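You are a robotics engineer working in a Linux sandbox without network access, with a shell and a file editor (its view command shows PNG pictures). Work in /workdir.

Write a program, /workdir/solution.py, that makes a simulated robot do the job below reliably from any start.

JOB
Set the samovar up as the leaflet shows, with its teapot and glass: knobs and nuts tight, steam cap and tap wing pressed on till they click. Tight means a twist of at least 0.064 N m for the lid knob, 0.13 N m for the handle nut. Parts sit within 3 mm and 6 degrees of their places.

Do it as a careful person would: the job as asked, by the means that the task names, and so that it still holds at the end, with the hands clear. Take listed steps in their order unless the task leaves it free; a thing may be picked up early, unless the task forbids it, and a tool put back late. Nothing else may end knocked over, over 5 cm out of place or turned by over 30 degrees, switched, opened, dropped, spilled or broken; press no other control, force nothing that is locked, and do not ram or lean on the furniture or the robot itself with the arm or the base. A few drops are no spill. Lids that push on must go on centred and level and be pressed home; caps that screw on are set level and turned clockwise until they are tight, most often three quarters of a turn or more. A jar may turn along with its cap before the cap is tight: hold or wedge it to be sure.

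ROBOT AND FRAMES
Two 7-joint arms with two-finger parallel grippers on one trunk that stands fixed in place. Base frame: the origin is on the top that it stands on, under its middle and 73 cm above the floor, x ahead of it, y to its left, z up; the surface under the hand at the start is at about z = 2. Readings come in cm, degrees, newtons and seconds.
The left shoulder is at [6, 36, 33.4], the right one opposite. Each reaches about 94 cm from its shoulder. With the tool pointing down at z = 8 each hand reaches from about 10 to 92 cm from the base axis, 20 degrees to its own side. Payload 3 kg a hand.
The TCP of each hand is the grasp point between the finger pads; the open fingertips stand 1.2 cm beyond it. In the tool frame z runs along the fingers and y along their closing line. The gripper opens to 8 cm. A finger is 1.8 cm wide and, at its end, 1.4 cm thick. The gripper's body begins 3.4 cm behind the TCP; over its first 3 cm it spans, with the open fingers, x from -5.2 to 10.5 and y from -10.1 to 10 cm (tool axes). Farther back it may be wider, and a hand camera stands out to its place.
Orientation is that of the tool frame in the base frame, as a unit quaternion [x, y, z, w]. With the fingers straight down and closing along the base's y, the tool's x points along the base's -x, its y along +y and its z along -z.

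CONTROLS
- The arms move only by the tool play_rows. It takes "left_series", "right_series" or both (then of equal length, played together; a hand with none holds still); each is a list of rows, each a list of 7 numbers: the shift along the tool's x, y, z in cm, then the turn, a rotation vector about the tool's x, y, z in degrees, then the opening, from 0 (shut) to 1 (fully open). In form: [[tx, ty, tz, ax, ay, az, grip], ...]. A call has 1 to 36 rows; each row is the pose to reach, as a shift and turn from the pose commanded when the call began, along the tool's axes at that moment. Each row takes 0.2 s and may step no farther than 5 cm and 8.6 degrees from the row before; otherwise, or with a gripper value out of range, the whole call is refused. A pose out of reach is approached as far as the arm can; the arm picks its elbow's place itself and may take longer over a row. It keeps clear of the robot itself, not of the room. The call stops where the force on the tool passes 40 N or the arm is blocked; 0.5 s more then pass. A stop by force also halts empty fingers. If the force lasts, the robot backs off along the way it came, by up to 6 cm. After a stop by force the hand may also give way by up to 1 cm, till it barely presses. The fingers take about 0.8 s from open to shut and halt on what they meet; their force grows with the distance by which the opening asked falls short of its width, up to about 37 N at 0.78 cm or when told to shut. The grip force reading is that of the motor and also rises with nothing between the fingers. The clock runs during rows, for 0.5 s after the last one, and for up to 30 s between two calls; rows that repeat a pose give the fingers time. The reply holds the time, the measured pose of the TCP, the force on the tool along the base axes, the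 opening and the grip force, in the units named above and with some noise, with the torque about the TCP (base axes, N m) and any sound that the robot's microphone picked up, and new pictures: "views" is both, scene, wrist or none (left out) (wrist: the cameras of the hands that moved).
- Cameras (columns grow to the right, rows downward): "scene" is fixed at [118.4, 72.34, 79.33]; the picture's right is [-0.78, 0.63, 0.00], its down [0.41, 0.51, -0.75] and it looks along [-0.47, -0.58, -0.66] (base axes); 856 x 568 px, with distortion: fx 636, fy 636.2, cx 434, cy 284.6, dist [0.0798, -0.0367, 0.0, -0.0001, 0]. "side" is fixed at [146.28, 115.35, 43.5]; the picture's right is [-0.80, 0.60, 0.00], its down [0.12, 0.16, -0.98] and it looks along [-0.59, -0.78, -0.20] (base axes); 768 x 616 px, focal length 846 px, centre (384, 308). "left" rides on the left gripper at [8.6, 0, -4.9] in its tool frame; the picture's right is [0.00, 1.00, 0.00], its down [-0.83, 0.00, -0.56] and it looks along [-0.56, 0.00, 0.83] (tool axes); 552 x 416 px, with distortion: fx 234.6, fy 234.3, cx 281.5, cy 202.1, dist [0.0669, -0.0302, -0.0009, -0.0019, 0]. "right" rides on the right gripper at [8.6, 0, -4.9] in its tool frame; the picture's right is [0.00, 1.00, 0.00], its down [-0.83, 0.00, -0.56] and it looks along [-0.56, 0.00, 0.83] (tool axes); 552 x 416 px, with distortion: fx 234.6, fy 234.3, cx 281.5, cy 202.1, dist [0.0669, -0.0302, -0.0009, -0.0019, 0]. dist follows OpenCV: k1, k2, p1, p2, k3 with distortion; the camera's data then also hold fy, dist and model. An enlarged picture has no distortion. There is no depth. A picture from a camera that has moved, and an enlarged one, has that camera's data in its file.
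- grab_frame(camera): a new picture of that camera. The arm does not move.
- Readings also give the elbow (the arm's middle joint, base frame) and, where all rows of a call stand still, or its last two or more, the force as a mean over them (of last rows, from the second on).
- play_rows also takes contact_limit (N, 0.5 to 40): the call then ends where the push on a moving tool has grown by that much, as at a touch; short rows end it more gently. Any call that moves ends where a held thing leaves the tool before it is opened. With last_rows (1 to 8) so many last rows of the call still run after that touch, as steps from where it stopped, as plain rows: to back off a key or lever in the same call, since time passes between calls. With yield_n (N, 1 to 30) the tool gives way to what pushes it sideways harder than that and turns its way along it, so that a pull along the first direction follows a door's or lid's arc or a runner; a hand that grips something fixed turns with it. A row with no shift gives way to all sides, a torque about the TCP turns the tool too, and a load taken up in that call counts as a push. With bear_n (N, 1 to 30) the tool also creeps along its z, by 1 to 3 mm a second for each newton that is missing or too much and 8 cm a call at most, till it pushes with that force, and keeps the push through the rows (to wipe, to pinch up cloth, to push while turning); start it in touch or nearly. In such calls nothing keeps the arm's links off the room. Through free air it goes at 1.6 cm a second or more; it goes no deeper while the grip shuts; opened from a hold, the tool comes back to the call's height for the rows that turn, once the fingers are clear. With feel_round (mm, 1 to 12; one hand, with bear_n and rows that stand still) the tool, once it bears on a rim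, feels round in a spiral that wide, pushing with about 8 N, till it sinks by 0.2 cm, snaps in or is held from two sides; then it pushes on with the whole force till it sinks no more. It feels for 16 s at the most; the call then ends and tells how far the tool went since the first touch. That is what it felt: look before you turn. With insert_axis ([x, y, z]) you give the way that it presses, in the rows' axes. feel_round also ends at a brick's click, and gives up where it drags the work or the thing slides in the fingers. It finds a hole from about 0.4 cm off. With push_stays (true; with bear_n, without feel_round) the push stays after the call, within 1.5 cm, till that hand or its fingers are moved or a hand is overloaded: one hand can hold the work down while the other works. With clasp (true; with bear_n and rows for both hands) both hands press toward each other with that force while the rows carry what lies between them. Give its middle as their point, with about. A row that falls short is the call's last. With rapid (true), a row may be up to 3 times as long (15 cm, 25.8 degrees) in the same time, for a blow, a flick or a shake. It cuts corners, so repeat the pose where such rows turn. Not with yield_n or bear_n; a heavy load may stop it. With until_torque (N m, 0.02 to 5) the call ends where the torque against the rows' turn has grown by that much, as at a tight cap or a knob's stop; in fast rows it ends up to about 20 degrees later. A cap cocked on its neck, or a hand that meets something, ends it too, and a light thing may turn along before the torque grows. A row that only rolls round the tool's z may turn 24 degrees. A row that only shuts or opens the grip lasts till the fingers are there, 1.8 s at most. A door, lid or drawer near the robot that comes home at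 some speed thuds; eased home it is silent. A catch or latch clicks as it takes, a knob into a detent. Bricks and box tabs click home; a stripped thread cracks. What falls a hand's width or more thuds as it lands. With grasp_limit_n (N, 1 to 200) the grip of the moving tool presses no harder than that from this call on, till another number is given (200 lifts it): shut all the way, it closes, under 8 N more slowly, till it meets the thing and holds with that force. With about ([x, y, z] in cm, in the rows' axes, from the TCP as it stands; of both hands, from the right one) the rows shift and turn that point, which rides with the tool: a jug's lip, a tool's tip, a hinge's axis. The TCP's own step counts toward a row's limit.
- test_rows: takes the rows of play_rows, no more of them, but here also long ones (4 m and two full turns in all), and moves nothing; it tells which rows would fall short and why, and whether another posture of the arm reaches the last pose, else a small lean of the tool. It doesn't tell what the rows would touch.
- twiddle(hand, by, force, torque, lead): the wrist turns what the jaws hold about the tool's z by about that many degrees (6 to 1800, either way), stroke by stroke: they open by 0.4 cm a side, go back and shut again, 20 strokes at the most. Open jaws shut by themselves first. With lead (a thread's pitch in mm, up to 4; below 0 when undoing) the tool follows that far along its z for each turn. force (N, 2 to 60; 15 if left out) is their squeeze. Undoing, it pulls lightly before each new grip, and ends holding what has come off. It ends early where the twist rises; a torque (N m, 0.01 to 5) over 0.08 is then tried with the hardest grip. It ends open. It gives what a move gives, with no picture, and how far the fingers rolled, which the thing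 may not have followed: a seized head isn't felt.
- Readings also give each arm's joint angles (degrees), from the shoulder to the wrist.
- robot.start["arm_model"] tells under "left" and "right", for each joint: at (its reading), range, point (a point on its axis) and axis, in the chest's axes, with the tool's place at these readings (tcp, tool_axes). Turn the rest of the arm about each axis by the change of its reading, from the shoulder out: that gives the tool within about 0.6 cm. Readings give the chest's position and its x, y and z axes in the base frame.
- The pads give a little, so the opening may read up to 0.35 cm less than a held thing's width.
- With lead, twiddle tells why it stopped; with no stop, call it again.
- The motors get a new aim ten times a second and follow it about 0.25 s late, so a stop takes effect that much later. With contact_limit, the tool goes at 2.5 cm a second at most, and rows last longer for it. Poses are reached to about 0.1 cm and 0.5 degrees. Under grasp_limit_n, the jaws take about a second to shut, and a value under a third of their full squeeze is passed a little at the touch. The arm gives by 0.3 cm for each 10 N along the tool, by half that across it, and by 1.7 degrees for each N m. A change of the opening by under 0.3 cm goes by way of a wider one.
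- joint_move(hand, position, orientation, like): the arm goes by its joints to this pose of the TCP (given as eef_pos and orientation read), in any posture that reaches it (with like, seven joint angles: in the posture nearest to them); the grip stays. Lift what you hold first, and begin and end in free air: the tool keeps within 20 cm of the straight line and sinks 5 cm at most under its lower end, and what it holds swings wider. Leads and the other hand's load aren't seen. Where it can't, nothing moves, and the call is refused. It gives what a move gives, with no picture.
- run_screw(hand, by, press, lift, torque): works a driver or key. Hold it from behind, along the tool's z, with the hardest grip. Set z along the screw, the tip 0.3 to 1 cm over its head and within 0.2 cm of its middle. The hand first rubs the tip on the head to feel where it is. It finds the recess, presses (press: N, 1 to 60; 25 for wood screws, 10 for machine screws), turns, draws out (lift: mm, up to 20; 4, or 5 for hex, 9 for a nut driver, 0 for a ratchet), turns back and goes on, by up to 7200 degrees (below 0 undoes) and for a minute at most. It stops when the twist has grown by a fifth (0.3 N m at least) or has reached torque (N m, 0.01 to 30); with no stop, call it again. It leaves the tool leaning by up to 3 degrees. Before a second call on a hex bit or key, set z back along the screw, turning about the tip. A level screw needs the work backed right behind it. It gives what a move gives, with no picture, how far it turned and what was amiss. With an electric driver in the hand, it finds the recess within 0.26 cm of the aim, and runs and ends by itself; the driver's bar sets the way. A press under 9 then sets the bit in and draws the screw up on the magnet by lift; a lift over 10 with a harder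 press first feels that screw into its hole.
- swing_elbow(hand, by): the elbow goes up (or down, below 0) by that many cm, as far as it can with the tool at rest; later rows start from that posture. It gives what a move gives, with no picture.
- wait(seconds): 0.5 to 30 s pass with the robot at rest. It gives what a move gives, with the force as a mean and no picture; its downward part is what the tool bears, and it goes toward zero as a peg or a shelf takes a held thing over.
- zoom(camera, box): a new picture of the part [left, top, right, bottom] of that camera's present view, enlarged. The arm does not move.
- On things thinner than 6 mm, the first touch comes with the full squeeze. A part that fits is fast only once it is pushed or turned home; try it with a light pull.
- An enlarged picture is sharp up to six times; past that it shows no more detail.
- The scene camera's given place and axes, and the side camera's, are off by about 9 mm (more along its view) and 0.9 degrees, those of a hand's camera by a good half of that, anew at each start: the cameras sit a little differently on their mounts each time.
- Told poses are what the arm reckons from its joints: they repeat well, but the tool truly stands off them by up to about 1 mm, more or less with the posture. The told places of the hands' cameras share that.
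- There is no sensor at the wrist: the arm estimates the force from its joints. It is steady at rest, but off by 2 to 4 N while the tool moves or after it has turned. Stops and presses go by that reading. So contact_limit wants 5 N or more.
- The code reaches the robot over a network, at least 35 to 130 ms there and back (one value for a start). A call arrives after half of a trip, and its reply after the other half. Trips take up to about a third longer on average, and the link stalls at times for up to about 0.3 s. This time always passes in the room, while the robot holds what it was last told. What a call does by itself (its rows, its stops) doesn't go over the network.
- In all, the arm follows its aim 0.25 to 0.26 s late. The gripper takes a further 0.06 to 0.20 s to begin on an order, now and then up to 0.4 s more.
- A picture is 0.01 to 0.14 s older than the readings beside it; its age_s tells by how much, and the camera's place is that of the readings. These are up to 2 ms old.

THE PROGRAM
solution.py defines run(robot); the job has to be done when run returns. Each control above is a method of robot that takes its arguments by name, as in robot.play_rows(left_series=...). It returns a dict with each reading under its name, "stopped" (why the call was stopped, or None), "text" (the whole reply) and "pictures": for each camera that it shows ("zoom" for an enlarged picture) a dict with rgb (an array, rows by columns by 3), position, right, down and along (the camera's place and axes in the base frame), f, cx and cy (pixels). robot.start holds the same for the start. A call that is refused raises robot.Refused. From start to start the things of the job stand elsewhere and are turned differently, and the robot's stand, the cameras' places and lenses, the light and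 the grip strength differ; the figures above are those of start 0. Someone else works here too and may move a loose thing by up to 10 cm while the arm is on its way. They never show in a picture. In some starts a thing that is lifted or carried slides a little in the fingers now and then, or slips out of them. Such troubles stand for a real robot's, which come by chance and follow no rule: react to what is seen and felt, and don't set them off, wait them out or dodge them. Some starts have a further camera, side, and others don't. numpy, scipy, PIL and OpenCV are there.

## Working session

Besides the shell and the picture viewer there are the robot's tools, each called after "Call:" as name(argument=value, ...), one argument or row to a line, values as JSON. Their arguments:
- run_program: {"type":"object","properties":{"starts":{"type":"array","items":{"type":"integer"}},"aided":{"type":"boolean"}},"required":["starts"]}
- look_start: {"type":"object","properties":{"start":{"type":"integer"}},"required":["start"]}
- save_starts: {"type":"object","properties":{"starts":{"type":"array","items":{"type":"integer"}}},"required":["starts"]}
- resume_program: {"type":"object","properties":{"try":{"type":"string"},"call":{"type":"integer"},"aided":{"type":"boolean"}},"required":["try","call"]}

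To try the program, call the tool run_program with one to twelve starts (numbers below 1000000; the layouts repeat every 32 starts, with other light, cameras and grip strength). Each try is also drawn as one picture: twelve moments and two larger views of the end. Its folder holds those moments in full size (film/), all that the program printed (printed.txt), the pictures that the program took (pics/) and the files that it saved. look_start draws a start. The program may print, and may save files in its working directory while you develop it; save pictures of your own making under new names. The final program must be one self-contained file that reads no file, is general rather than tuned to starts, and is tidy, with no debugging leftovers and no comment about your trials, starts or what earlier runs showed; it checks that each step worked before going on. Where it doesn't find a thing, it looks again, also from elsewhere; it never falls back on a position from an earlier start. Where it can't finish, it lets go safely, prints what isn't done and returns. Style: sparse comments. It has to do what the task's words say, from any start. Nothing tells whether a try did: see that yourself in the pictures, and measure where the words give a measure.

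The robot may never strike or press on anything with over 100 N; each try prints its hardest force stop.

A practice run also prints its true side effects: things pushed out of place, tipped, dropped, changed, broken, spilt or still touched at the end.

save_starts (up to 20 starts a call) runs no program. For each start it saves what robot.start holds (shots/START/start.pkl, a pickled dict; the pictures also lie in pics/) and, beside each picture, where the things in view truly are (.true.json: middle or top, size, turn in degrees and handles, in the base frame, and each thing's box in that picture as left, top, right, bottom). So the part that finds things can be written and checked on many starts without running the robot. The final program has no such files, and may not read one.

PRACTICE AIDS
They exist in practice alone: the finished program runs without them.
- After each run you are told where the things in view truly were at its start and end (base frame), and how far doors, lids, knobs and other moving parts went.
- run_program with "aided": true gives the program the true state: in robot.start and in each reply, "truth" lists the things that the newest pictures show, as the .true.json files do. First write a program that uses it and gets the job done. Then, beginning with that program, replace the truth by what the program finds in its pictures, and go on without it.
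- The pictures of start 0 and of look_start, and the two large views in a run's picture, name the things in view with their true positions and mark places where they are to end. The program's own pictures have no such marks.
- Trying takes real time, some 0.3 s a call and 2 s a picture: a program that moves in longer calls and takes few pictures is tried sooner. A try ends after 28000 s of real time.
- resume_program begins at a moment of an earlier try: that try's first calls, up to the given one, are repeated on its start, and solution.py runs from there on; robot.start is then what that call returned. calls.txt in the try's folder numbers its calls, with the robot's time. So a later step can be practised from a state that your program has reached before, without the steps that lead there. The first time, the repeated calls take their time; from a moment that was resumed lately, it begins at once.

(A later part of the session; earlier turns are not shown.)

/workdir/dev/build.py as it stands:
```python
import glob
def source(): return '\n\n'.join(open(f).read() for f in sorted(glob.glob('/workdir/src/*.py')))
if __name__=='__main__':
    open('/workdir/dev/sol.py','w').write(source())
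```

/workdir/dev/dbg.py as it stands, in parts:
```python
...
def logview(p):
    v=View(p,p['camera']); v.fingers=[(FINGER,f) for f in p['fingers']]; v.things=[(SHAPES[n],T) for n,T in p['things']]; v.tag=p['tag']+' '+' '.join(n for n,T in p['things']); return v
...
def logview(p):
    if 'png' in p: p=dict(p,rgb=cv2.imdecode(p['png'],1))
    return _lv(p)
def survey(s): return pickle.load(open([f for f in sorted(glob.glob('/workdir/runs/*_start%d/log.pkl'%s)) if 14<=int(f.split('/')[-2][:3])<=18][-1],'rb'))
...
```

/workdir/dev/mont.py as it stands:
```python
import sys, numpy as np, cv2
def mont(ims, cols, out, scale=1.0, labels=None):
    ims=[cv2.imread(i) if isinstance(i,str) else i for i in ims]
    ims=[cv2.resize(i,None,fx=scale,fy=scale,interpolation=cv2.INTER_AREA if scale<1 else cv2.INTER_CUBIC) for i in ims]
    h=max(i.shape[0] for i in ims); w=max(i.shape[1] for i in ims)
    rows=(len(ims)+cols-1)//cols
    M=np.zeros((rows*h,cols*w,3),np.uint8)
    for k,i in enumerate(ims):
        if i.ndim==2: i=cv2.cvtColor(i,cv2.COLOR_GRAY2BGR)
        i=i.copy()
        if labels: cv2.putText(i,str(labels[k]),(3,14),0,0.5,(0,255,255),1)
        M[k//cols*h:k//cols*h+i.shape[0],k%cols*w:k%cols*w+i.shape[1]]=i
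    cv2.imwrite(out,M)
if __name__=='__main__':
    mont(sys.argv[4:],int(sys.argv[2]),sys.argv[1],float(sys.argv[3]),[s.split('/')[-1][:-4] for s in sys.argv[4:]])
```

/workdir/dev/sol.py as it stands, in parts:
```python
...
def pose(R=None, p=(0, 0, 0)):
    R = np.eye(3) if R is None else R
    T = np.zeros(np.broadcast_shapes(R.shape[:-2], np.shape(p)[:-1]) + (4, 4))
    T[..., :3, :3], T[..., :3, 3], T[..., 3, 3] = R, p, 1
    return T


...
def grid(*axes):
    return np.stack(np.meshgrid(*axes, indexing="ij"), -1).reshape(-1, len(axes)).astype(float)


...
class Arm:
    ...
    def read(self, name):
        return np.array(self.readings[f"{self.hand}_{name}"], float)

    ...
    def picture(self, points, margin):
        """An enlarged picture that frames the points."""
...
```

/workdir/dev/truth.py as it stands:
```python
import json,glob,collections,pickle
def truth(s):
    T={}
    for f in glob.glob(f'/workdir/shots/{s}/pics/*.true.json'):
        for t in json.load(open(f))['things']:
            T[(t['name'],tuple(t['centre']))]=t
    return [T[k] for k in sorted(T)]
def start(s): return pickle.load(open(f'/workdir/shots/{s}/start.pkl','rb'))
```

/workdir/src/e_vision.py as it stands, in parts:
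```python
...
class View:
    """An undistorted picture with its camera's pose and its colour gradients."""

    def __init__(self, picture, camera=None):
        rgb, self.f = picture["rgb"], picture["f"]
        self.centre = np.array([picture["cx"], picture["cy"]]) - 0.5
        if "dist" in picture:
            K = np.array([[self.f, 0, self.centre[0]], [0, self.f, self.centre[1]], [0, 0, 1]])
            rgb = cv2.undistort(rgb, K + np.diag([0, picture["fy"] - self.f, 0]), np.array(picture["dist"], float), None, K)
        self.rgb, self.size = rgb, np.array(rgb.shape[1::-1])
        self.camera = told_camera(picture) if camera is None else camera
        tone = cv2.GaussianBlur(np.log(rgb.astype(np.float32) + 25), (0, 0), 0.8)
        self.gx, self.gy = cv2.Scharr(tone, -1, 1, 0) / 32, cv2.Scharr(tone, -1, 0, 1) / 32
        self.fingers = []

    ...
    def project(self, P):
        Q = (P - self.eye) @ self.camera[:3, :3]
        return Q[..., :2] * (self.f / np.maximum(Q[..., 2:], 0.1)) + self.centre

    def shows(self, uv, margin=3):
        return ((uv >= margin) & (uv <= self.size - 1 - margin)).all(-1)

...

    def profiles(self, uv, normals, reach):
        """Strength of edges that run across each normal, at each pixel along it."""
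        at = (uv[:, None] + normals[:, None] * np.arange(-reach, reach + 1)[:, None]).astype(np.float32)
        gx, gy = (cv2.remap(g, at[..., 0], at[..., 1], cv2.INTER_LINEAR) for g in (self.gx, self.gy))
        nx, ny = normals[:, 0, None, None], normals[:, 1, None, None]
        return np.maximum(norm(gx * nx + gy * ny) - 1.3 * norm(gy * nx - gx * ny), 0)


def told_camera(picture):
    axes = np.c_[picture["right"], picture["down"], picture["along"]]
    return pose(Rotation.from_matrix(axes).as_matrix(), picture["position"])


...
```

Call:
run_program(
  starts=[2,3,4,7,9,10,15,16,22,24,27,29],
)

```text
start 2: the program ran to its end; ended at 42 s after 66 calls; force stops 0; side effects: none; picture: runs/015_start2/film.png
truly, at the start (base frame, cm): samovar body middle [60.5, -6.0, 10.4], turned 101.0 degrees; fire tube middle [68.7, -38.0, 10.3], turned -94.0 degrees; samovar lid middle [57.1, -39.5, 4.2], turned -86.0 degrees; handle grip middle [83.0, -31.1, 4.8], turned 163.0 degrees; handle grip middle [80.7, -4.9, 4.0], turned 154.0 degrees; samovar crown middle [52.0, 14.9, 4.4], turned -17.0 degrees; tap spindle middle [89.5, 29.9, 4.1], turned 179.0 degrees; small teapot middle [58.8, 27.9, 6.3], turned 177.0 degrees; tea strainer middle [60.4, 16.4, 5.0], turned 94.0 degrees; small teapot lid middle [82.3, 15.2, 4.4], turned -169.0 degrees; glass holder middle [73.0, 27.6, 4.6], turned 24.0 degrees; waisted tea glass middle [71.5, 41.5, 5.6], turned -10.0 degrees; lid knob middle [52.4, -25.3, 2.9], turned -84.0 degrees; handle nut middle [85.5, -49.2, 2.9], turned 120.0 degrees; lid knob middle [72.8, -32.5, 4.0], turned 71.0 degrees; handle nut middle [85.2, 3.5, 2.9], turned 124.0 degrees
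truly, at the end (base frame, cm): samovar body middle [60.5, -6.0, 10.4], turned 101.0 degrees; fire tube middle [68.7, -38.0, 10.3], turned -94.0 degrees; samovar lid middle [57.1, -39.5, 4.2], turned -86.0 degrees; handle grip middle [83.0, -31.1, 4.8], turned 163.0 degrees; handle grip middle [80.7, -4.9, 4.0], turned 154.0 degrees; samovar crown middle [52.0, 14.9, 4.4], turned -17.0 degrees; tap spindle middle [89.5, 29.9, 4.1], turned 179.0 degrees; small teapot middle [58.8, 27.9, 6.3], turned 177.0 degrees; tea strainer middle [60.4, 16.4, 5.0], turned 94.0 degrees; small teapot lid middle [82.3, 15.2, 4.4], turned -169.0 degrees; glass holder middle [73.0, 27.6, 4.6], turned 24.0 degrees; waisted tea glass middle [71.5, 41.5, 5.6], turned -10.0 degrees; lid knob middle [52.4, -25.3, 2.9], turned -84.0 degrees; handle nut middle [85.5, -49.2, 2.9], turned 120.0 degrees; lid knob middle [72.8, -32.5, 4.0], turned 71.0 degrees; handle nut middle [85.2, 3.5, 2.9], turned 124.0 degrees
True [-0.23  0.26  0.62] True [-0.02 -0.22  0.29] 54 1939 104

start 3: the program ran to its end; ended at 45 s after 66 calls; force stops 0; side effects: none; picture: runs/015_start3/film.png
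truly, at the start (base frame, cm): samovar body middle [66.8, 4.4, 10.4], turned 90.0 degrees; fire tube middle [81.5, -33.5, 10.3], turned -167.0 degrees; samovar lid middle [56.3, -22.7, 4.2], turned -43.0 degrees; handle grip middle [87.3, -20.4, 3.0], turned -81.0 degrees; handle grip middle [78.5, -26.1, 4.8], turned 46.0 degrees; samovar crown middle [46.9, 27.5, 3.9], turned -80.0 degrees; tap spindle middle [50.0, 12.5, 4.1], turned -120.0 degrees; small teapot middle [61.1, 39.3, 6.3], turned 180.0 degrees; tea strainer middle [79.5, 32.7, 5.0], turned 55.0 degrees; small teapot lid middle [84.5, 18.3, 3.6], turned -5.0 degrees; glass holder middle [74.4, 54.6, 3.8], turned 31.0 degrees; waisted tea glass middle [80.2, 43.1, 6.4], turned -76.0 degrees; lid knob middle [81.6, -17.0, 4.0], turned 116.0 degrees; handle nut middle [71.6, -26.5, 3.7], turned 125.0 degrees; lid knob middle [86.5, -0.4, 3.2], turned -11.0 degrees; handle nut middle [74.9, -41.1, 2.9], turned 45.0 degrees
truly, at the end (base frame, cm): samovar body middle [66.8, 4.4, 10.4], turned 90.0 degrees; fire tube middle [81.5, -33.5, 10.3], turned -167.0 degrees; samovar lid middle [56.3, -22.7, 4.2], turned -43.0 degrees; handle grip middle [87.3, -20.4, 3.0], turned -81.0 degrees; handle grip middle [78.5, -26.1, 4.8], turned 46.0 degrees; samovar crown middle [46.9, 27.5, 3.9], turned -80.0 degrees; tap spindle middle [50.0, 12.5, 4.1], turned -120.0 degrees; small teapot middle [61.1, 39.3, 6.3], turned 180.0 degrees; tea strainer middle [79.5, 32.7, 5.0], turned 55.0 degrees; small teapot lid middle [84.5, 18.3, 3.6], turned -5.0 degrees; glass holder middle [74.4, 54.6, 3.8], turned 31.0 degrees; waisted tea glass middle [80.2, 43.1, 6.4], turned -76.0 degrees; lid knob middle [81.6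, -17.0, 4.0], turned 116.0 degrees; handle nut middle [71.6, -26.5, 3.7], turned 125.0 degrees; lid knob middle [86.5, -0.4, 3.2], turned -11.0 degrees; handle nut middle [74.9, -41.1, 2.9], turned 45.0 degrees
True [ 0.62  0.1  -0.53] True [-0.04 -0.2   0.42] 54 1903 121

start 4: the program ran to its end; ended at 43 s after 66 calls; force stops 0; side effects: none; picture: runs/015_start4/film.png
truly, at the start (base frame, cm): samovar body middle [65.9, -3.9, 10.4], turned -91.0 degrees; fire tube middle [48.7, -14.8, 9.5], turned -75.0 degrees; samovar lid middle [54.0, -25.9, 4.2], turned 6.0 degrees; handle grip middle [63.4, -18.7, 4.8], turned 81.0 degrees; handle grip middle [55.7, -35.1, 4.8], turned 116.0 degrees; samovar crown middle [49.8, 18.3, 3.9], turned 68.0 degrees; tap spindle middle [68.9, 45.1, 4.1], turned -51.0 degrees; small teapot middle [61.1, 34.3, 6.3], turned 180.0 degrees; tea strainer middle [77.9, 22.5, 5.0], turned -142.0 degrees; small teapot lid middle [82.5, 13.1, 3.6], turned -1.0 degrees; glass holder middle [83.2, 32.6, 4.6], turned -152.0 degrees; waisted tea glass middle [75.0, 34.3, 6.4], turned -107.0 degrees; lid knob middle [65.9, -41.2, 3.2], turned -55.0 degrees; handle nut middle [84.1, -16.9, 2.9], turned 177.0 degrees; lid knob middle [84.6, -24.5, 4.0], turned 82.0 degrees; handle nut middle [86.1, -5.5, 2.9], turned 107.0 degrees
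truly, at the end (base frame, cm): samovar body middle [65.9, -3.9, 10.4], turned -91.0 degrees; fire tube middle [48.7, -14.8, 9.5], turned -75.0 degrees; samovar lid middle [54.0, -25.9, 4.2], turned 6.0 degrees; handle grip middle [63.4, -18.7, 4.8], turned 81.0 degrees; handle grip middle [55.7, -35.1, 4.8], turned 116.0 degrees; samovar crown middle [49.8, 18.3, 3.9], turned 68.0 degrees; tap spindle middle [68.9, 45.1, 4.1], turned -51.0 degrees; small teapot middle [61.1, 34.3, 6.3], turned 180.0 degrees; tea strainer middle [77.9, 22.5, 5.0], turned -142.0 degrees; small teapot lid middle [82.5, 13.1, 3.6], turned -1.0 degrees; glass holder middle [83.2, 32.6, 4.6], turned -152.0 degrees; waisted tea glass middle [75.0, 34.3, 6.4], turned -107.0 degrees; lid knob middle [65.9, -41.2, 3.2], turned -55.0 degrees; handle nut middle [84.1, -16.9, 2.9], turned 177.0 degrees; lid knob middle [84.6, -24.5, 4.0], turned 82.0 degrees; handle nut middle [86.1, -5.5, 2.9], turned 107.0 degrees
True [-1.03 -0.17  0.09] True [-1.04  0.56 -0.03] 54 1859 126

start 7: the program ran to its end; ended at 47 s after 66 calls; force stops 0; side effects: none; picture: runs/015_start7/film.png
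truly, at the start (base frame, cm): samovar body middle [56.6, 2.5, 10.4], turned -85.0 degrees; fire tube middle [66.8, -33.3, 10.3], turned 37.0 degrees; samovar lid middle [52.7, -18.2, 3.9], turned 4.0 degrees; handle grip middle [74.3, -12.1, 4.0], turned -7.0 degrees; handle grip middle [83.9, -44.9, 4.0], turned 141.0 degrees; samovar crown middle [52.6, 24.2, 4.5], turned -49.0 degrees; tap spindle middle [79.9, 43.2, 4.1], turned 56.0 degrees; small teapot middle [55.8, 35.8, 6.3], turned -21.0 degrees; tea strainer middle [68.3, 46.7, 4.2], turned 10.0 degrees; small teapot lid middle [77.0, 15.2, 3.6], turned -11.0 degrees; glass holder middle [85.4, 8.8, 3.8], turned -92.0 degrees; waisted tea glass middle [71.9, 31.3, 6.4], turned -72.0 degrees; lid knob middle [57.8, -32.6, 4.0], turned 51.0 degrees; handle nut middle [74.7, -46.5, 2.9], turned -75.0 degrees; lid knob middle [75.4, -18.7, 4.0], turned 45.0 degrees; handle nut middle [87.5, -37.6, 2.9], turned 102.0 degrees
truly, at the end (base frame, cm): samovar body middle [56.6, 2.5, 10.4], turned -85.0 degrees; fire tube middle [66.8, -33.3, 10.3], turned 37.0 degrees; samovar lid middle [52.7, -18.2, 3.9], turned 4.0 degrees; handle grip middle [74.3, -12.1, 4.0], turned -7.0 degrees; handle grip middle [83.9, -44.9, 4.0], turned 141.0 degrees; samovar crown middle [52.6, 24.2, 4.5], turned -49.0 degrees; tap spindle middle [79.9, 43.2, 4.1], turned 56.0 degrees; small teapot middle [55.8, 35.8, 6.3], turned -21.0 degrees; tea strainer middle [68.3, 46.7, 4.2], turned 10.0 degrees; small teapot lid middle [77.0, 15.2, 3.6], turned -11.0 degrees; glass holder middle [85.4, 8.8, 3.8], turned -92.0 degrees; waisted tea glass middle [71.9, 31.3, 6.4], turned -72.0 degrees; lid knob middle [57.8, -32.6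, 4.0], turned 51.0 degrees; handle nut middle [74.7, -46.5, 2.9], turned -75.0 degrees; lid knob middle [75.4, -18.7, 4.0], turned 45.0 degrees; handle nut middle [87.5, -37.6, 2.9], turned 102.0 degrees
True [0.15 0.   0.22] True [-0.43 -0.05  0.11] 54 1858 130

start 9: the program ran to its end; ended at 45 s after 66 calls; force stops 0; side effects: none; picture: runs/015_start9/film.png
truly, at the start (base frame, cm): samovar body middle [68.3, 8.6, 10.4], turned -180.0 degrees; fire tube middle [72.5, -44.1, 3.9], turned 180.0 degrees; samovar lid middle [52.9, -24.0, 4.1], turned 103.0 degrees; handle grip middle [84.7, -14.7, 4.8], turned -180.0 degrees; handle grip middle [77.1, -7.9, 4.0], turned 19.0 degrees; samovar crown middle [49.0, 5.7, 3.9], turned 131.0 degrees; tap spindle middle [48.0, 35.9, 4.1], turned 37.0 degrees; small teapot middle [61.1, 39.3, 6.3], turned 180.0 degrees; tea strainer middle [50.4, 18.5, 4.2], turned 37.0 degrees; small teapot lid middle [75.9, 36.8, 4.4], turned 167.0 degrees; glass holder middle [85.5, 29.5, 4.6], turned 64.0 degrees; waisted tea glass middle [85.5, 47.4, 5.6], turned 71.0 degrees; lid knob middle [77.6, -29.3, 4.0], turned -10.0 degrees; handle nut middle [69.6, -17.1, 3.7], turned 49.0 degrees; lid knob middle [63.5, -8.9, 3.2], turned -23.0 degrees; handle nut middle [49.3, -11.8, 2.9], turned 108.0 degrees
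truly, at the end (base frame, cm): samovar body middle [68.3, 8.6, 10.4], turned -180.0 degrees; fire tube middle [72.5, -44.1, 3.9], turned 180.0 degrees; samovar lid middle [52.9, -24.0, 4.1], turned 103.0 degrees; handle grip middle [84.7, -14.7, 4.8], turned -180.0 degrees; handle grip middle [77.1, -7.9, 4.0], turned 19.0 degrees; samovar crown middle [49.0, 5.7, 3.9], turned 131.0 degrees; tap spindle middle [48.0, 35.9, 4.1], turned 37.0 degrees; small teapot middle [61.1, 39.3, 6.3], turned 180.0 degrees; tea strainer middle [50.4, 18.5, 4.2], turned 37.0 degrees; small teapot lid middle [75.9, 36.8, 4.4], turned 167.0 degrees; glass holder middle [85.5, 29.5, 4.6], turned 64.0 degrees; waisted tea glass middle [85.5, 47.4, 5.6], turned 71.0 degrees; lid knob middle [77.6, -29.3, 4.0], turned -10.0 degrees; handle nut middle [69.6, -17.1, 3.7], turned 49.0 degrees; lid knob middle [63.5, -8.9, 3.2], turned -23.0 degrees; handle nut middle [49.3, -11.8, 2.9], turned 108.0 degrees
True [-0.2  -0.49 -0.27] True [-0.13  0.05 -0.3 ] 54 1860 126

start 10: the program ran to its end; ended at 42 s after 66 calls; force stops 0; side effects: none; picture: runs/015_start10/film.png
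truly, at the start (base frame, cm): samovar body middle [67.5, 6.0, 10.4], turned -91.0 degrees; fire tube middle [66.5, -43.4, 3.9], turned 178.0 degrees; samovar lid middle [53.3, -19.9, 4.2], turned 64.0 degrees; handle grip middle [86.9, -6.3, 4.0], turned -166.0 degrees; handle grip middle [79.9, -13.4, 4.8], turned 15.0 degrees; samovar crown middle [48.9, 35.4, 3.9], turned -4.0 degrees; tap spindle middle [48.7, 15.4, 4.1], turned 122.0 degrees; small teapot middle [61.1, 39.3, 6.3], turned -180.0 degrees; tea strainer middle [66.6, 18.7, 4.2], turned 160.0 degrees; small teapot lid middle [75.3, 38.6, 4.4], turned 27.0 degrees; glass holder middle [85.7, 44.5, 4.6], turned 136.0 degrees; waisted tea glass middle [66.1, 31.1, 6.4], turned -171.0 degrees; lid knob middle [54.3, -7.9, 3.2], turned -10.0 degrees; handle nut middle [84.0, -33.2, 3.7], turned -37.0 degrees; lid knob middle [87.9, -25.2, 3.2], turned -67.0 degrees; handle nut middle [87.6, 4.4, 2.9], turned 138.0 degrees
truly, at the end (base frame, cm): samovar body middle [67.5, 6.0, 10.4], turned -91.0 degrees; fire tube middle [66.5, -43.4, 3.9], turned 178.0 degrees; samovar lid middle [53.3, -19.9, 4.2], turned 64.0 degrees; handle grip middle [86.9, -6.3, 4.0], turned -166.0 degrees; handle grip middle [79.9, -13.4, 4.8], turned 15.0 degrees; samovar crown middle [48.9, 35.4, 3.9], turned -4.0 degrees; tap spindle middle [48.7, 15.4, 4.1], turned 122.0 degrees; small teapot middle [61.1, 39.3, 6.3], turned -180.0 degrees; tea strainer middle [66.6, 18.7, 4.2], turned 160.0 degrees; small teapot lid middle [75.3, 38.6, 4.4], turned 27.0 degrees; glass holder middle [85.7, 44.5, 4.6], turned 136.0 degrees; waisted tea glass middle [66.1, 31.1, 6.4], turned -171.0 degrees; lid knob middle [54.3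, -7.9, 3.2], turned -10.0 degrees; handle nut middle [84.0, -33.2, 3.7], turned -37.0 degrees; lid knob middle [87.9, -25.2, 3.2], turned -67.0 degrees; handle nut middle [87.6, 4.4, 2.9], turned 138.0 degrees
True [-0.66 -0.2   0.18] True [ 0.16  0.24 -0.27] 54 1944 102

start 15: the program ran to its end; ended at 43 s after 66 calls; force stops 0; side effects: none; picture: runs/015_start15/film.png
truly, at the start (base frame, cm): samovar body middle [66.0, -3.7, 10.4], turned 87.0 degrees; fire tube middle [69.2, -26.1, 10.3], turned -64.0 degrees; samovar lid middle [52.0, -32.0, 4.0], turned -125.0 degrees; handle grip middle [84.9, -10.1, 4.0], turned -95.0 degrees; handle grip middle [76.4, -36.2, 4.8], turned -93.0 degrees; samovar crown middle [52.8, 19.0, 4.6], turned -84.0 degrees; tap spindle middle [83.6, 27.4, 4.9], turned -145.0 degrees; small teapot middle [57.0, 28.6, 6.3], turned 8.0 degrees; tea strainer middle [87.1, 18.5, 4.6], turned -14.0 degrees; small teapot lid middle [78.9, 42.1, 3.6], turned -114.0 degrees; glass holder middle [88.8, 6.5, 3.8], turned 155.0 degrees; waisted tea glass middle [73.5, 8.7, 4.2], turned -8.0 degrees; lid knob middle [74.4, -18.4, 3.2], turned -74.0 degrees; handle nut middle [79.3, -45.6, 2.9], turned -13.0 degrees; lid knob middle [82.2, -29.8, 4.0], turned -74.0 degrees; handle nut middle [66.2, -18.8, 2.9], turned 175.0 degrees
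truly, at the end (base frame, cm): samovar body middle [66.0, -3.7, 10.4], turned 87.0 degrees; fire tube middle [69.2, -26.1, 10.3], turned -64.0 degrees; samovar lid middle [52.0, -32.0, 4.0], turned -125.0 degrees; handle grip middle [84.9, -10.1, 4.0], turned -95.0 degrees; handle grip middle [76.4, -36.2, 4.8], turned -93.0 degrees; samovar crown middle [52.8, 19.0, 4.6], turned -84.0 degrees; tap spindle middle [83.6, 27.4, 4.9], turned -145.0 degrees; small teapot middle [57.0, 28.6, 6.3], turned 8.0 degrees; tea strainer middle [87.1, 18.5, 4.6], turned -14.0 degrees; small teapot lid middle [78.9, 42.1, 3.6], turned -114.0 degrees; glass holder middle [88.8, 6.5, 3.8], turned 155.0 degrees; waisted tea glass middle [73.5, 8.7, 4.2], turned -8.0 degrees; lid knob middle [74.4, -18.4, 3.2], turned -74.0 degrees; handle nut middle [79.3, -45.6, 2.9], turned -13.0 degrees; lid knob middle [82.2, -29.8, 4.0], turned -74.0 degrees; handle nut middle [66.2, -18.8, 2.9], turned 175.0 degrees
True [-0.22  0.16 -0.16] True [-0.77 -0.4   1.29] 54 1945 102

start 16: the program ran to its end; ended at 46 s after 66 calls; force stops 0; side effects: none; picture: runs/015_start16/film.png
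truly, at the start (base frame, cm): samovar body middle [60.9, 1.5, 10.4], turned 88.0 degrees; fire tube middle [82.0, -31.4, 10.3], turned 62.0 degrees; samovar lid middle [60.9, -21.7, 4.2], turned 89.0 degrees; handle grip middle [85.6, -6.1, 4.0], turned 151.0 degrees; handle grip middle [82.4, 12.1, 4.0], turned -99.0 degrees; samovar crown middle [54.2, 31.0, 4.7], turned 138.0 degrees; tap spindle middle [69.8, 18.7, 4.1], turned -84.0 degrees; small teapot middle [61.3, 40.6, 6.3], turned 179.0 degrees; tea strainer middle [82.5, 26.9, 5.0], turned 135.0 degrees; small teapot lid middle [73.7, 35.5, 4.4], turned -91.0 degrees; glass holder middle [87.8, 42.3, 4.1], turned -56.0 degrees; waisted tea glass middle [79.6, 45.3, 6.4], turned -163.0 degrees; lid knob middle [48.9, -17.4, 3.2], turned 176.0 degrees; handle nut middle [71.7, -20.7, 3.7], turned 134.0 degrees; lid knob middle [80.4, -9.3, 3.2], turned 31.0 degrees; handle nut middle [75.2, -12.4, 2.9], turned 1.0 degrees
truly, at the end (base frame, cm): samovar body middle [60.9, 1.5, 10.4], turned 88.0 degrees; fire tube middle [82.0, -31.4, 10.3], turned 62.0 degrees; samovar lid middle [60.9, -21.7, 4.2], turned 89.0 degrees; handle grip middle [85.6, -6.1, 4.0], turned 151.0 degrees; handle grip middle [82.4, 12.1, 4.0], turned -99.0 degrees; samovar crown middle [54.2, 31.0, 4.7], turned 138.0 degrees; tap spindle middle [69.8, 18.7, 4.1], turned -84.0 degrees; small teapot middle [61.3, 40.6, 6.3], turned 179.0 degrees; tea strainer middle [82.5, 26.9, 5.0], turned 135.0 degrees; small teapot lid middle [73.7, 35.5, 4.4], turned -91.0 degrees; glass holder middle [87.8, 42.3, 4.1], turned -56.0 degrees; waisted tea glass middle [79.6, 45.3, 6.4], turned -163.0 degrees; lid knob middle [48.9, -17.4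, 3.2], turned 176.0 degrees; handle nut middle [71.7, -20.7, 3.7], turned 134.0 degrees; lid knob middle [80.4, -9.3, 3.2], turned 31.0 degrees; handle nut middle [75.2, -12.4, 2.9], turned 1.0 degrees
True [-0.45 -0.03 -0.43] True [-0.63  0.03 -0.04] 54 1945 106

start 22: the program ran to its end; ended at 49 s after 66 calls; force stops 0; side effects: none; picture: runs/015_start22/film.png
truly, at the start (base frame, cm): samovar body middle [68.4, 6.4, 10.4], turned 84.0 degrees; fire tube middle [68.4, -33.1, 10.3], turned 105.0 degrees; samovar lid middle [52.4, -21.9, 4.1], turned -80.0 degrees; handle grip middle [65.2, -10.2, 4.0], turned -45.0 degrees; handle grip middle [59.2, -9.1, 4.0], turned 145.0 degrees; samovar crown middle [53.1, 29.6, 4.4], turned -74.0 degrees; tap spindle middle [85.9, 5.3, 4.1], turned -104.0 degrees; small teapot middle [62.5, 39.1, 6.3], turned 178.0 degrees; tea strainer middle [67.4, 23.9, 5.0], turned -2.0 degrees; small teapot lid middle [74.8, 33.9, 4.4], turned -92.0 degrees; glass holder middle [69.2, 56.2, 3.8], turned 23.0 degrees; waisted tea glass middle [85.1, 41.5, 6.4], turned -178.0 degrees; lid knob middle [87.6, -14.1, 2.9], turned -86.0 degrees; handle nut middle [61.8, -32.3, 3.7], turned -107.0 degrees; lid knob middle [75.5, -37.2, 3.2], turned 175.0 degrees; handle nut middle [72.8, -10.0, 2.9], turned 178.0 degrees
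truly, at the end (base frame, cm): samovar body middle [68.4, 6.4, 10.4], turned 84.0 degrees; fire tube middle [68.4, -33.1, 10.3], turned 105.0 degrees; samovar lid middle [52.4, -21.9, 4.1], turned -80.0 degrees; handle grip middle [65.2, -10.2, 4.0], turned -45.0 degrees; handle grip middle [59.2, -9.1, 4.0], turned 145.0 degrees; samovar crown middle [53.1, 29.6, 4.4], turned -74.0 degrees; tap spindle middle [85.9, 5.3, 4.1], turned -104.0 degrees; small teapot middle [62.5, 39.1, 6.3], turned 178.0 degrees; tea strainer middle [67.4, 23.9, 5.0], turned -2.0 degrees; small teapot lid middle [74.8, 33.9, 4.4], turned -92.0 degrees; glass holder middle [69.2, 56.2, 3.8], turned 23.0 degrees; waisted tea glass middle [85.1, 41.5, 6.4], turned -178.0 degrees; lid knob middle [87.6, -14.1, 2.9], turned -86.0 degrees; handle nut middle [61.8, -32.3, 3.7], turned -107.0 degrees; lid knob middle [75.5, -37.2, 3.2], turned 175.0 degrees; handle nut middle [72.8, -10.0, 2.9], turned 178.0 degrees
True [ 0.8  -0.27 -0.15] True [ 0.11 -0.16 -0.43] 54 1898 124

start 24: the program ran to its end; ended at 42 s after 66 calls; force stops 0; side effects: none; picture: runs/015_start24/film.png
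truly, at the start (base frame, cm): samovar body middle [74.9, 6.5, 10.4], turned 88.0 degrees; fire tube middle [66.8, -16.6, 10.3], turned 80.0 degrees; samovar lid middle [53.1, -20.7, 4.2], turned 133.0 degrees; handle grip middle [48.4, -7.1, 4.0], turned 114.0 degrees; handle grip middle [65.1, -37.1, 3.0], turned -15.0 degrees; samovar crown middle [48.9, 26.6, 3.9], turned 65.0 degrees; tap spindle middle [54.2, 10.2, 4.1], turned -95.0 degrees; small teapot middle [62.8, 42.7, 6.3], turned 1.0 degrees; tea strainer middle [67.3, 24.3, 5.0], turned 61.0 degrees; small teapot lid middle [73.5, 34.5, 4.4], turned -90.0 degrees; glass holder middle [85.5, 46.5, 4.2], turned 10.0 degrees; waisted tea glass middle [60.9, 18.3, 4.0], turned 173.0 degrees; lid knob middle [55.6, 4.8, 3.2], turned -128.0 degrees; handle nut middle [67.0, -30.5, 3.7], turned -105.0 degrees; lid knob middle [73.8, -39.7, 3.2], turned -40.0 degrees; handle nut middle [74.4, -9.3, 2.9], turned -117.0 degrees
truly, at the end (base frame, cm): samovar body middle [74.9, 6.5, 10.4], turned 88.0 degrees; fire tube middle [66.8, -16.6, 10.3], turned 80.0 degrees; samovar lid middle [53.1, -20.7, 4.2], turned 133.0 degrees; handle grip middle [48.4, -7.1, 4.0], turned 114.0 degrees; handle grip middle [65.1, -37.1, 3.0], turned -15.0 degrees; samovar crown middle [48.9, 26.6, 3.9], turned 65.0 degrees; tap spindle middle [54.2, 10.2, 4.1], turned -95.0 degrees; small teapot middle [62.8, 42.7, 6.3], turned 1.0 degrees; tea strainer middle [67.3, 24.3, 5.0], turned 61.0 degrees; small teapot lid middle [73.5, 34.5, 4.4], turned -90.0 degrees; glass holder middle [85.5, 46.5, 4.2], turned 10.0 degrees; waisted tea glass middle [60.9, 18.3, 4.0], turned 173.0 degrees; lid knob middle [55.6, 4.8,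 3.2], turned -128.0 degrees; handle nut middle [67.0, -30.5, 3.7], turned -105.0 degrees; lid knob middle [73.8, -39.7, 3.2], turned -40.0 degrees; handle nut middle [74.4, -9.3, 2.9], turned -117.0 degrees
True [-0.44  0.71  0.65] True [ 0.24 -0.17 -0.04] 54 1903 116

start 27: the program ran to its end; ended at 44 s after 66 calls; force stops 0; side effects: none; picture: runs/015_start27/film.png
truly, at the start (base frame, cm): samovar body middle [61.6, 4.6, 10.4], turned 104.0 degrees; fire tube middle [82.7, -29.5, 10.3], turned -77.0 degrees; samovar lid middle [52.3, -18.6, 4.1], turned 1.0 degrees; handle grip middle [68.9, -25.1, 4.8], turned 96.0 degrees; handle grip middle [61.6, -10.0, 3.0], turned 176.0 degrees; samovar crown middle [47.6, 27.6, 3.9], turned 163.0 degrees; tap spindle middle [78.6, 26.1, 4.9], turned 117.0 degrees; small teapot middle [61.1, 39.3, 6.3], turned 180.0 degrees; tea strainer middle [67.6, 31.3, 5.0], turned -2.0 degrees; small teapot lid middle [84.7, 10.1, 3.6], turned 25.0 degrees; glass holder middle [78.1, 50.7, 3.8], turned 53.0 degrees; waisted tea glass middle [75.3, 36.5, 6.4], turned -95.0 degrees; lid knob middle [71.6, -43.6, 3.2], turned -100.0 degrees; handle nut middle [78.9, -12.2, 2.9], turned 0.0 degrees; lid knob middle [79.9, -2.4, 3.2], turned -46.0 degrees; handle nut middle [78.5, -37.9, 2.9], turned 89.0 degrees
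truly, at the end (base frame, cm): samovar body middle [61.6, 4.6, 10.4], turned 104.0 degrees; fire tube middle [82.7, -29.5, 10.3], turned -77.0 degrees; samovar lid middle [52.3, -18.6, 4.1], turned 1.0 degrees; handle grip middle [68.9, -25.1, 4.8], turned 96.0 degrees; handle grip middle [61.6, -10.0, 3.0], turned 176.0 degrees; samovar crown middle [47.6, 27.6, 3.9], turned 163.0 degrees; tap spindle middle [78.6, 26.1, 4.9], turned 117.0 degrees; small teapot middle [61.1, 39.3, 6.3], turned 180.0 degrees; tea strainer middle [67.6, 31.3, 5.0], turned -2.0 degrees; small teapot lid middle [84.7, 10.1, 3.6], turned 25.0 degrees; glass holder middle [78.1, 50.7, 3.8], turned 53.0 degrees; waisted tea glass middle [75.3, 36.5, 6.4], turned -95.0 degrees; lid knob middle [71.6, -43.6, 3.2], turned -100.0 degrees; handle nut middle [78.9, -12.2, 2.9], turned 0.0 degrees; lid knob middle [79.9, -2.4, 3.2], turned -46.0 degrees; handle nut middle [78.5, -37.9, 2.9], turned 89.0 degrees
True [ 0.68 -0.35 -1.29] True [-0.02  0.19  1.06] 54 1857 128

start 29: the program ran to its end; ended at 41 s after 66 calls; force stops 0; side effects: none; picture: runs/015_start29/film.png
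truly, at the start (base frame, cm): samovar body middle [62.4, 5.4, 10.4], turned 91.0 degrees; fire tube middle [82.9, -8.7, 9.5], turned 47.0 degrees; samovar lid middle [52.5, -17.9, 4.0], turned -78.0 degrees; handle grip middle [63.4, -23.0, 4.8], turned -7.0 degrees; handle grip middle [67.0, -9.7, 4.0], turned 166.0 degrees; samovar crown middle [58.5, 31.1, 4.7], turned 75.0 degrees; tap spindle middle [72.8, 22.8, 4.1], turned -124.0 degrees; small teapot middle [67.9, 38.4, 6.3], turned 92.0 degrees; tea strainer middle [47.3, 34.4, 4.2], turned -144.0 degrees; small teapot lid middle [79.9, 30.3, 4.4], turned 1.0 degrees; glass holder middle [81.0, 10.0, 3.8], turned -147.0 degrees; waisted tea glass middle [84.5, 19.1, 3.9], turned -1.0 degrees; lid knob middle [81.7, -25.9, 4.0], turned 8.0 degrees; handle nut middle [84.2, -0.3, 2.9], turned -159.0 degrees; lid knob middle [81.5, -22.2, 4.0], turned 31.0 degrees; handle nut middle [72.9, -34.0, 3.7], turned -161.0 degrees
truly, at the end (base frame, cm): samovar body middle [62.4, 5.4, 10.4], turned 91.0 degrees; fire tube middle [82.9, -8.7, 9.5], turned 47.0 degrees; samovar lid middle [52.5, -17.9, 4.0], turned -78.0 degrees; handle grip middle [63.4, -23.0, 4.8], turned -7.0 degrees; handle grip middle [67.0, -9.7, 4.0], turned 166.0 degrees; samovar crown middle [58.5, 31.1, 4.7], turned 75.0 degrees; tap spindle middle [72.8, 22.8, 4.1], turned -124.0 degrees; small teapot middle [67.9, 38.4, 6.3], turned 92.0 degrees; tea strainer middle [47.3, 34.4, 4.2], turned -144.0 degrees; small teapot lid middle [79.9, 30.3, 4.4], turned 1.0 degrees; glass holder middle [81.0, 10.0, 3.8], turned -147.0 degrees; waisted tea glass middle [84.5, 19.1, 3.9], turned -1.0 degrees; lid knob middle [81.7, -25.9,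 4.0], turned 8.0 degrees; handle nut middle [84.2, -0.3, 2.9], turned -159.0 degrees; lid knob middle [81.5, -22.2, 4.0], turned 31.0 degrees; handle nut middle [72.9, -34.0, 3.7], turned -161.0 degrees
True [ 0.18  0.28 -0.47] True [ 0.23 -0.09  0.44] 54 1902 118
```

```bash
cd /workdir; rm -rf runs/014* ; python3 - <<'E'
s=open('src/e_vision.py').read()
s=s.replace('''        tone = cv2.GaussianBlur(np.log(rgb.astype(np.float32) + 25), (0, 0), 0.8)
        self.gx, self.gy = cv2.Scharr(tone, -1, 1, 0) / 32, cv2.Scharr(tone, -1, 0, 1) / 32
''','')
s=s.replace('''        at = (uv[:, None] + normals[:, None] * np.arange(-reach, reach + 1)[:, None]).astype(np.float32)
        gx, gy = (cv2.remap(g, at[..., 0], at[..., 1], cv2.INTER_LINEAR) for g in (self.gx, self.gy))
''','''        low, high = np.maximum(uv.min(0) - reach - 4, 0).astype(int), (uv.max(0) + reach + 6).astype(int)
        at = (uv[:, None] - low + normals[:, None] * np.arange(-reach, reach + 1)[:, None]).astype(np.float32)
        slopes = gradients(self.rgb[low[1]:high[1], low[0]:high[0]])
        gx, gy = (cv2.remap(g, at[..., 0], at[..., 1], cv2.INTER_LINEAR) for g in slopes)
''')
s=s.replace('''def told_camera''','''def gradients(rgb):
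    tone = cv2.GaussianBlur(np.log(rgb.astype(np.float32) + 25), (0, 0), 0.8)
    return cv2.Scharr(tone, -1, 1, 0, scale=1 / 32), cv2.Scharr(tone, -1, 0, 1, scale=1 / 32)


def told_camera''')
s=s.replace("An undistorted picture with its camera's pose and its colour gradients.","An undistorted picture with its camera's pose.")
s=s.replace('''    def profiles(self''','''    def colours(self, P):
        """Logarithmic colour at each point; NaN outside the picture."""
        uv = self.project(P)
        u, v = np.moveaxis(np.clip(uv + 0.5, 0, self.size - 1).astype(int), -1, 0)
        return np.where(self.shows(uv, 0)[..., None], np.log(self.rgb[v, u].astype(np.float32) + 4), np.float32("nan"))

    def profiles(self''')
open('src/e_vision.py','w').write(s)
E
cd dev; cat >> dbg.py <<'E'
SV=[2,3,4,7,9,10,15,16,22,24,27,29]
def sweep_views(s,tags=('sweep',)): return [logview(p) for p in survey(s) if p['tag'] in tags]
E
cat > m10.py <<'E'
from dbg import *
import warnings; warnings.simplefilter('ignore')
ims=[]; R=[]
xs,ys=np.arange(22,96,.16),np.arange(-62,70,.16); P=grid(xs,ys,[2.6]).reshape(len(xs),len(ys),3)
for s in SV:
    V=sweep_views(s,('sweep','full')); C=np.nanmedian([v.colours(P) for v in V],0); R.append(C)
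for C in R[:2]: ims.append(np.clip(np.exp(np.nan_to_num(C)*.8)*3.2,0,255).astype(np.uint8)[...,::-1])
C=np.nanmedian(R,0); ims.append(np.clip(np.exp(np.nan_to_num(C)*.8)*3.2,0,255).astype(np.uint8)[...,::-1])
ims.append(np.clip(np.nan_to_num(R[0]@[1,-2,1])*150+100,0,255).astype(np.uint8))
mont(ims,2,'../v/a.png')
E
python3 m10.py
```

```text
(no output)
```

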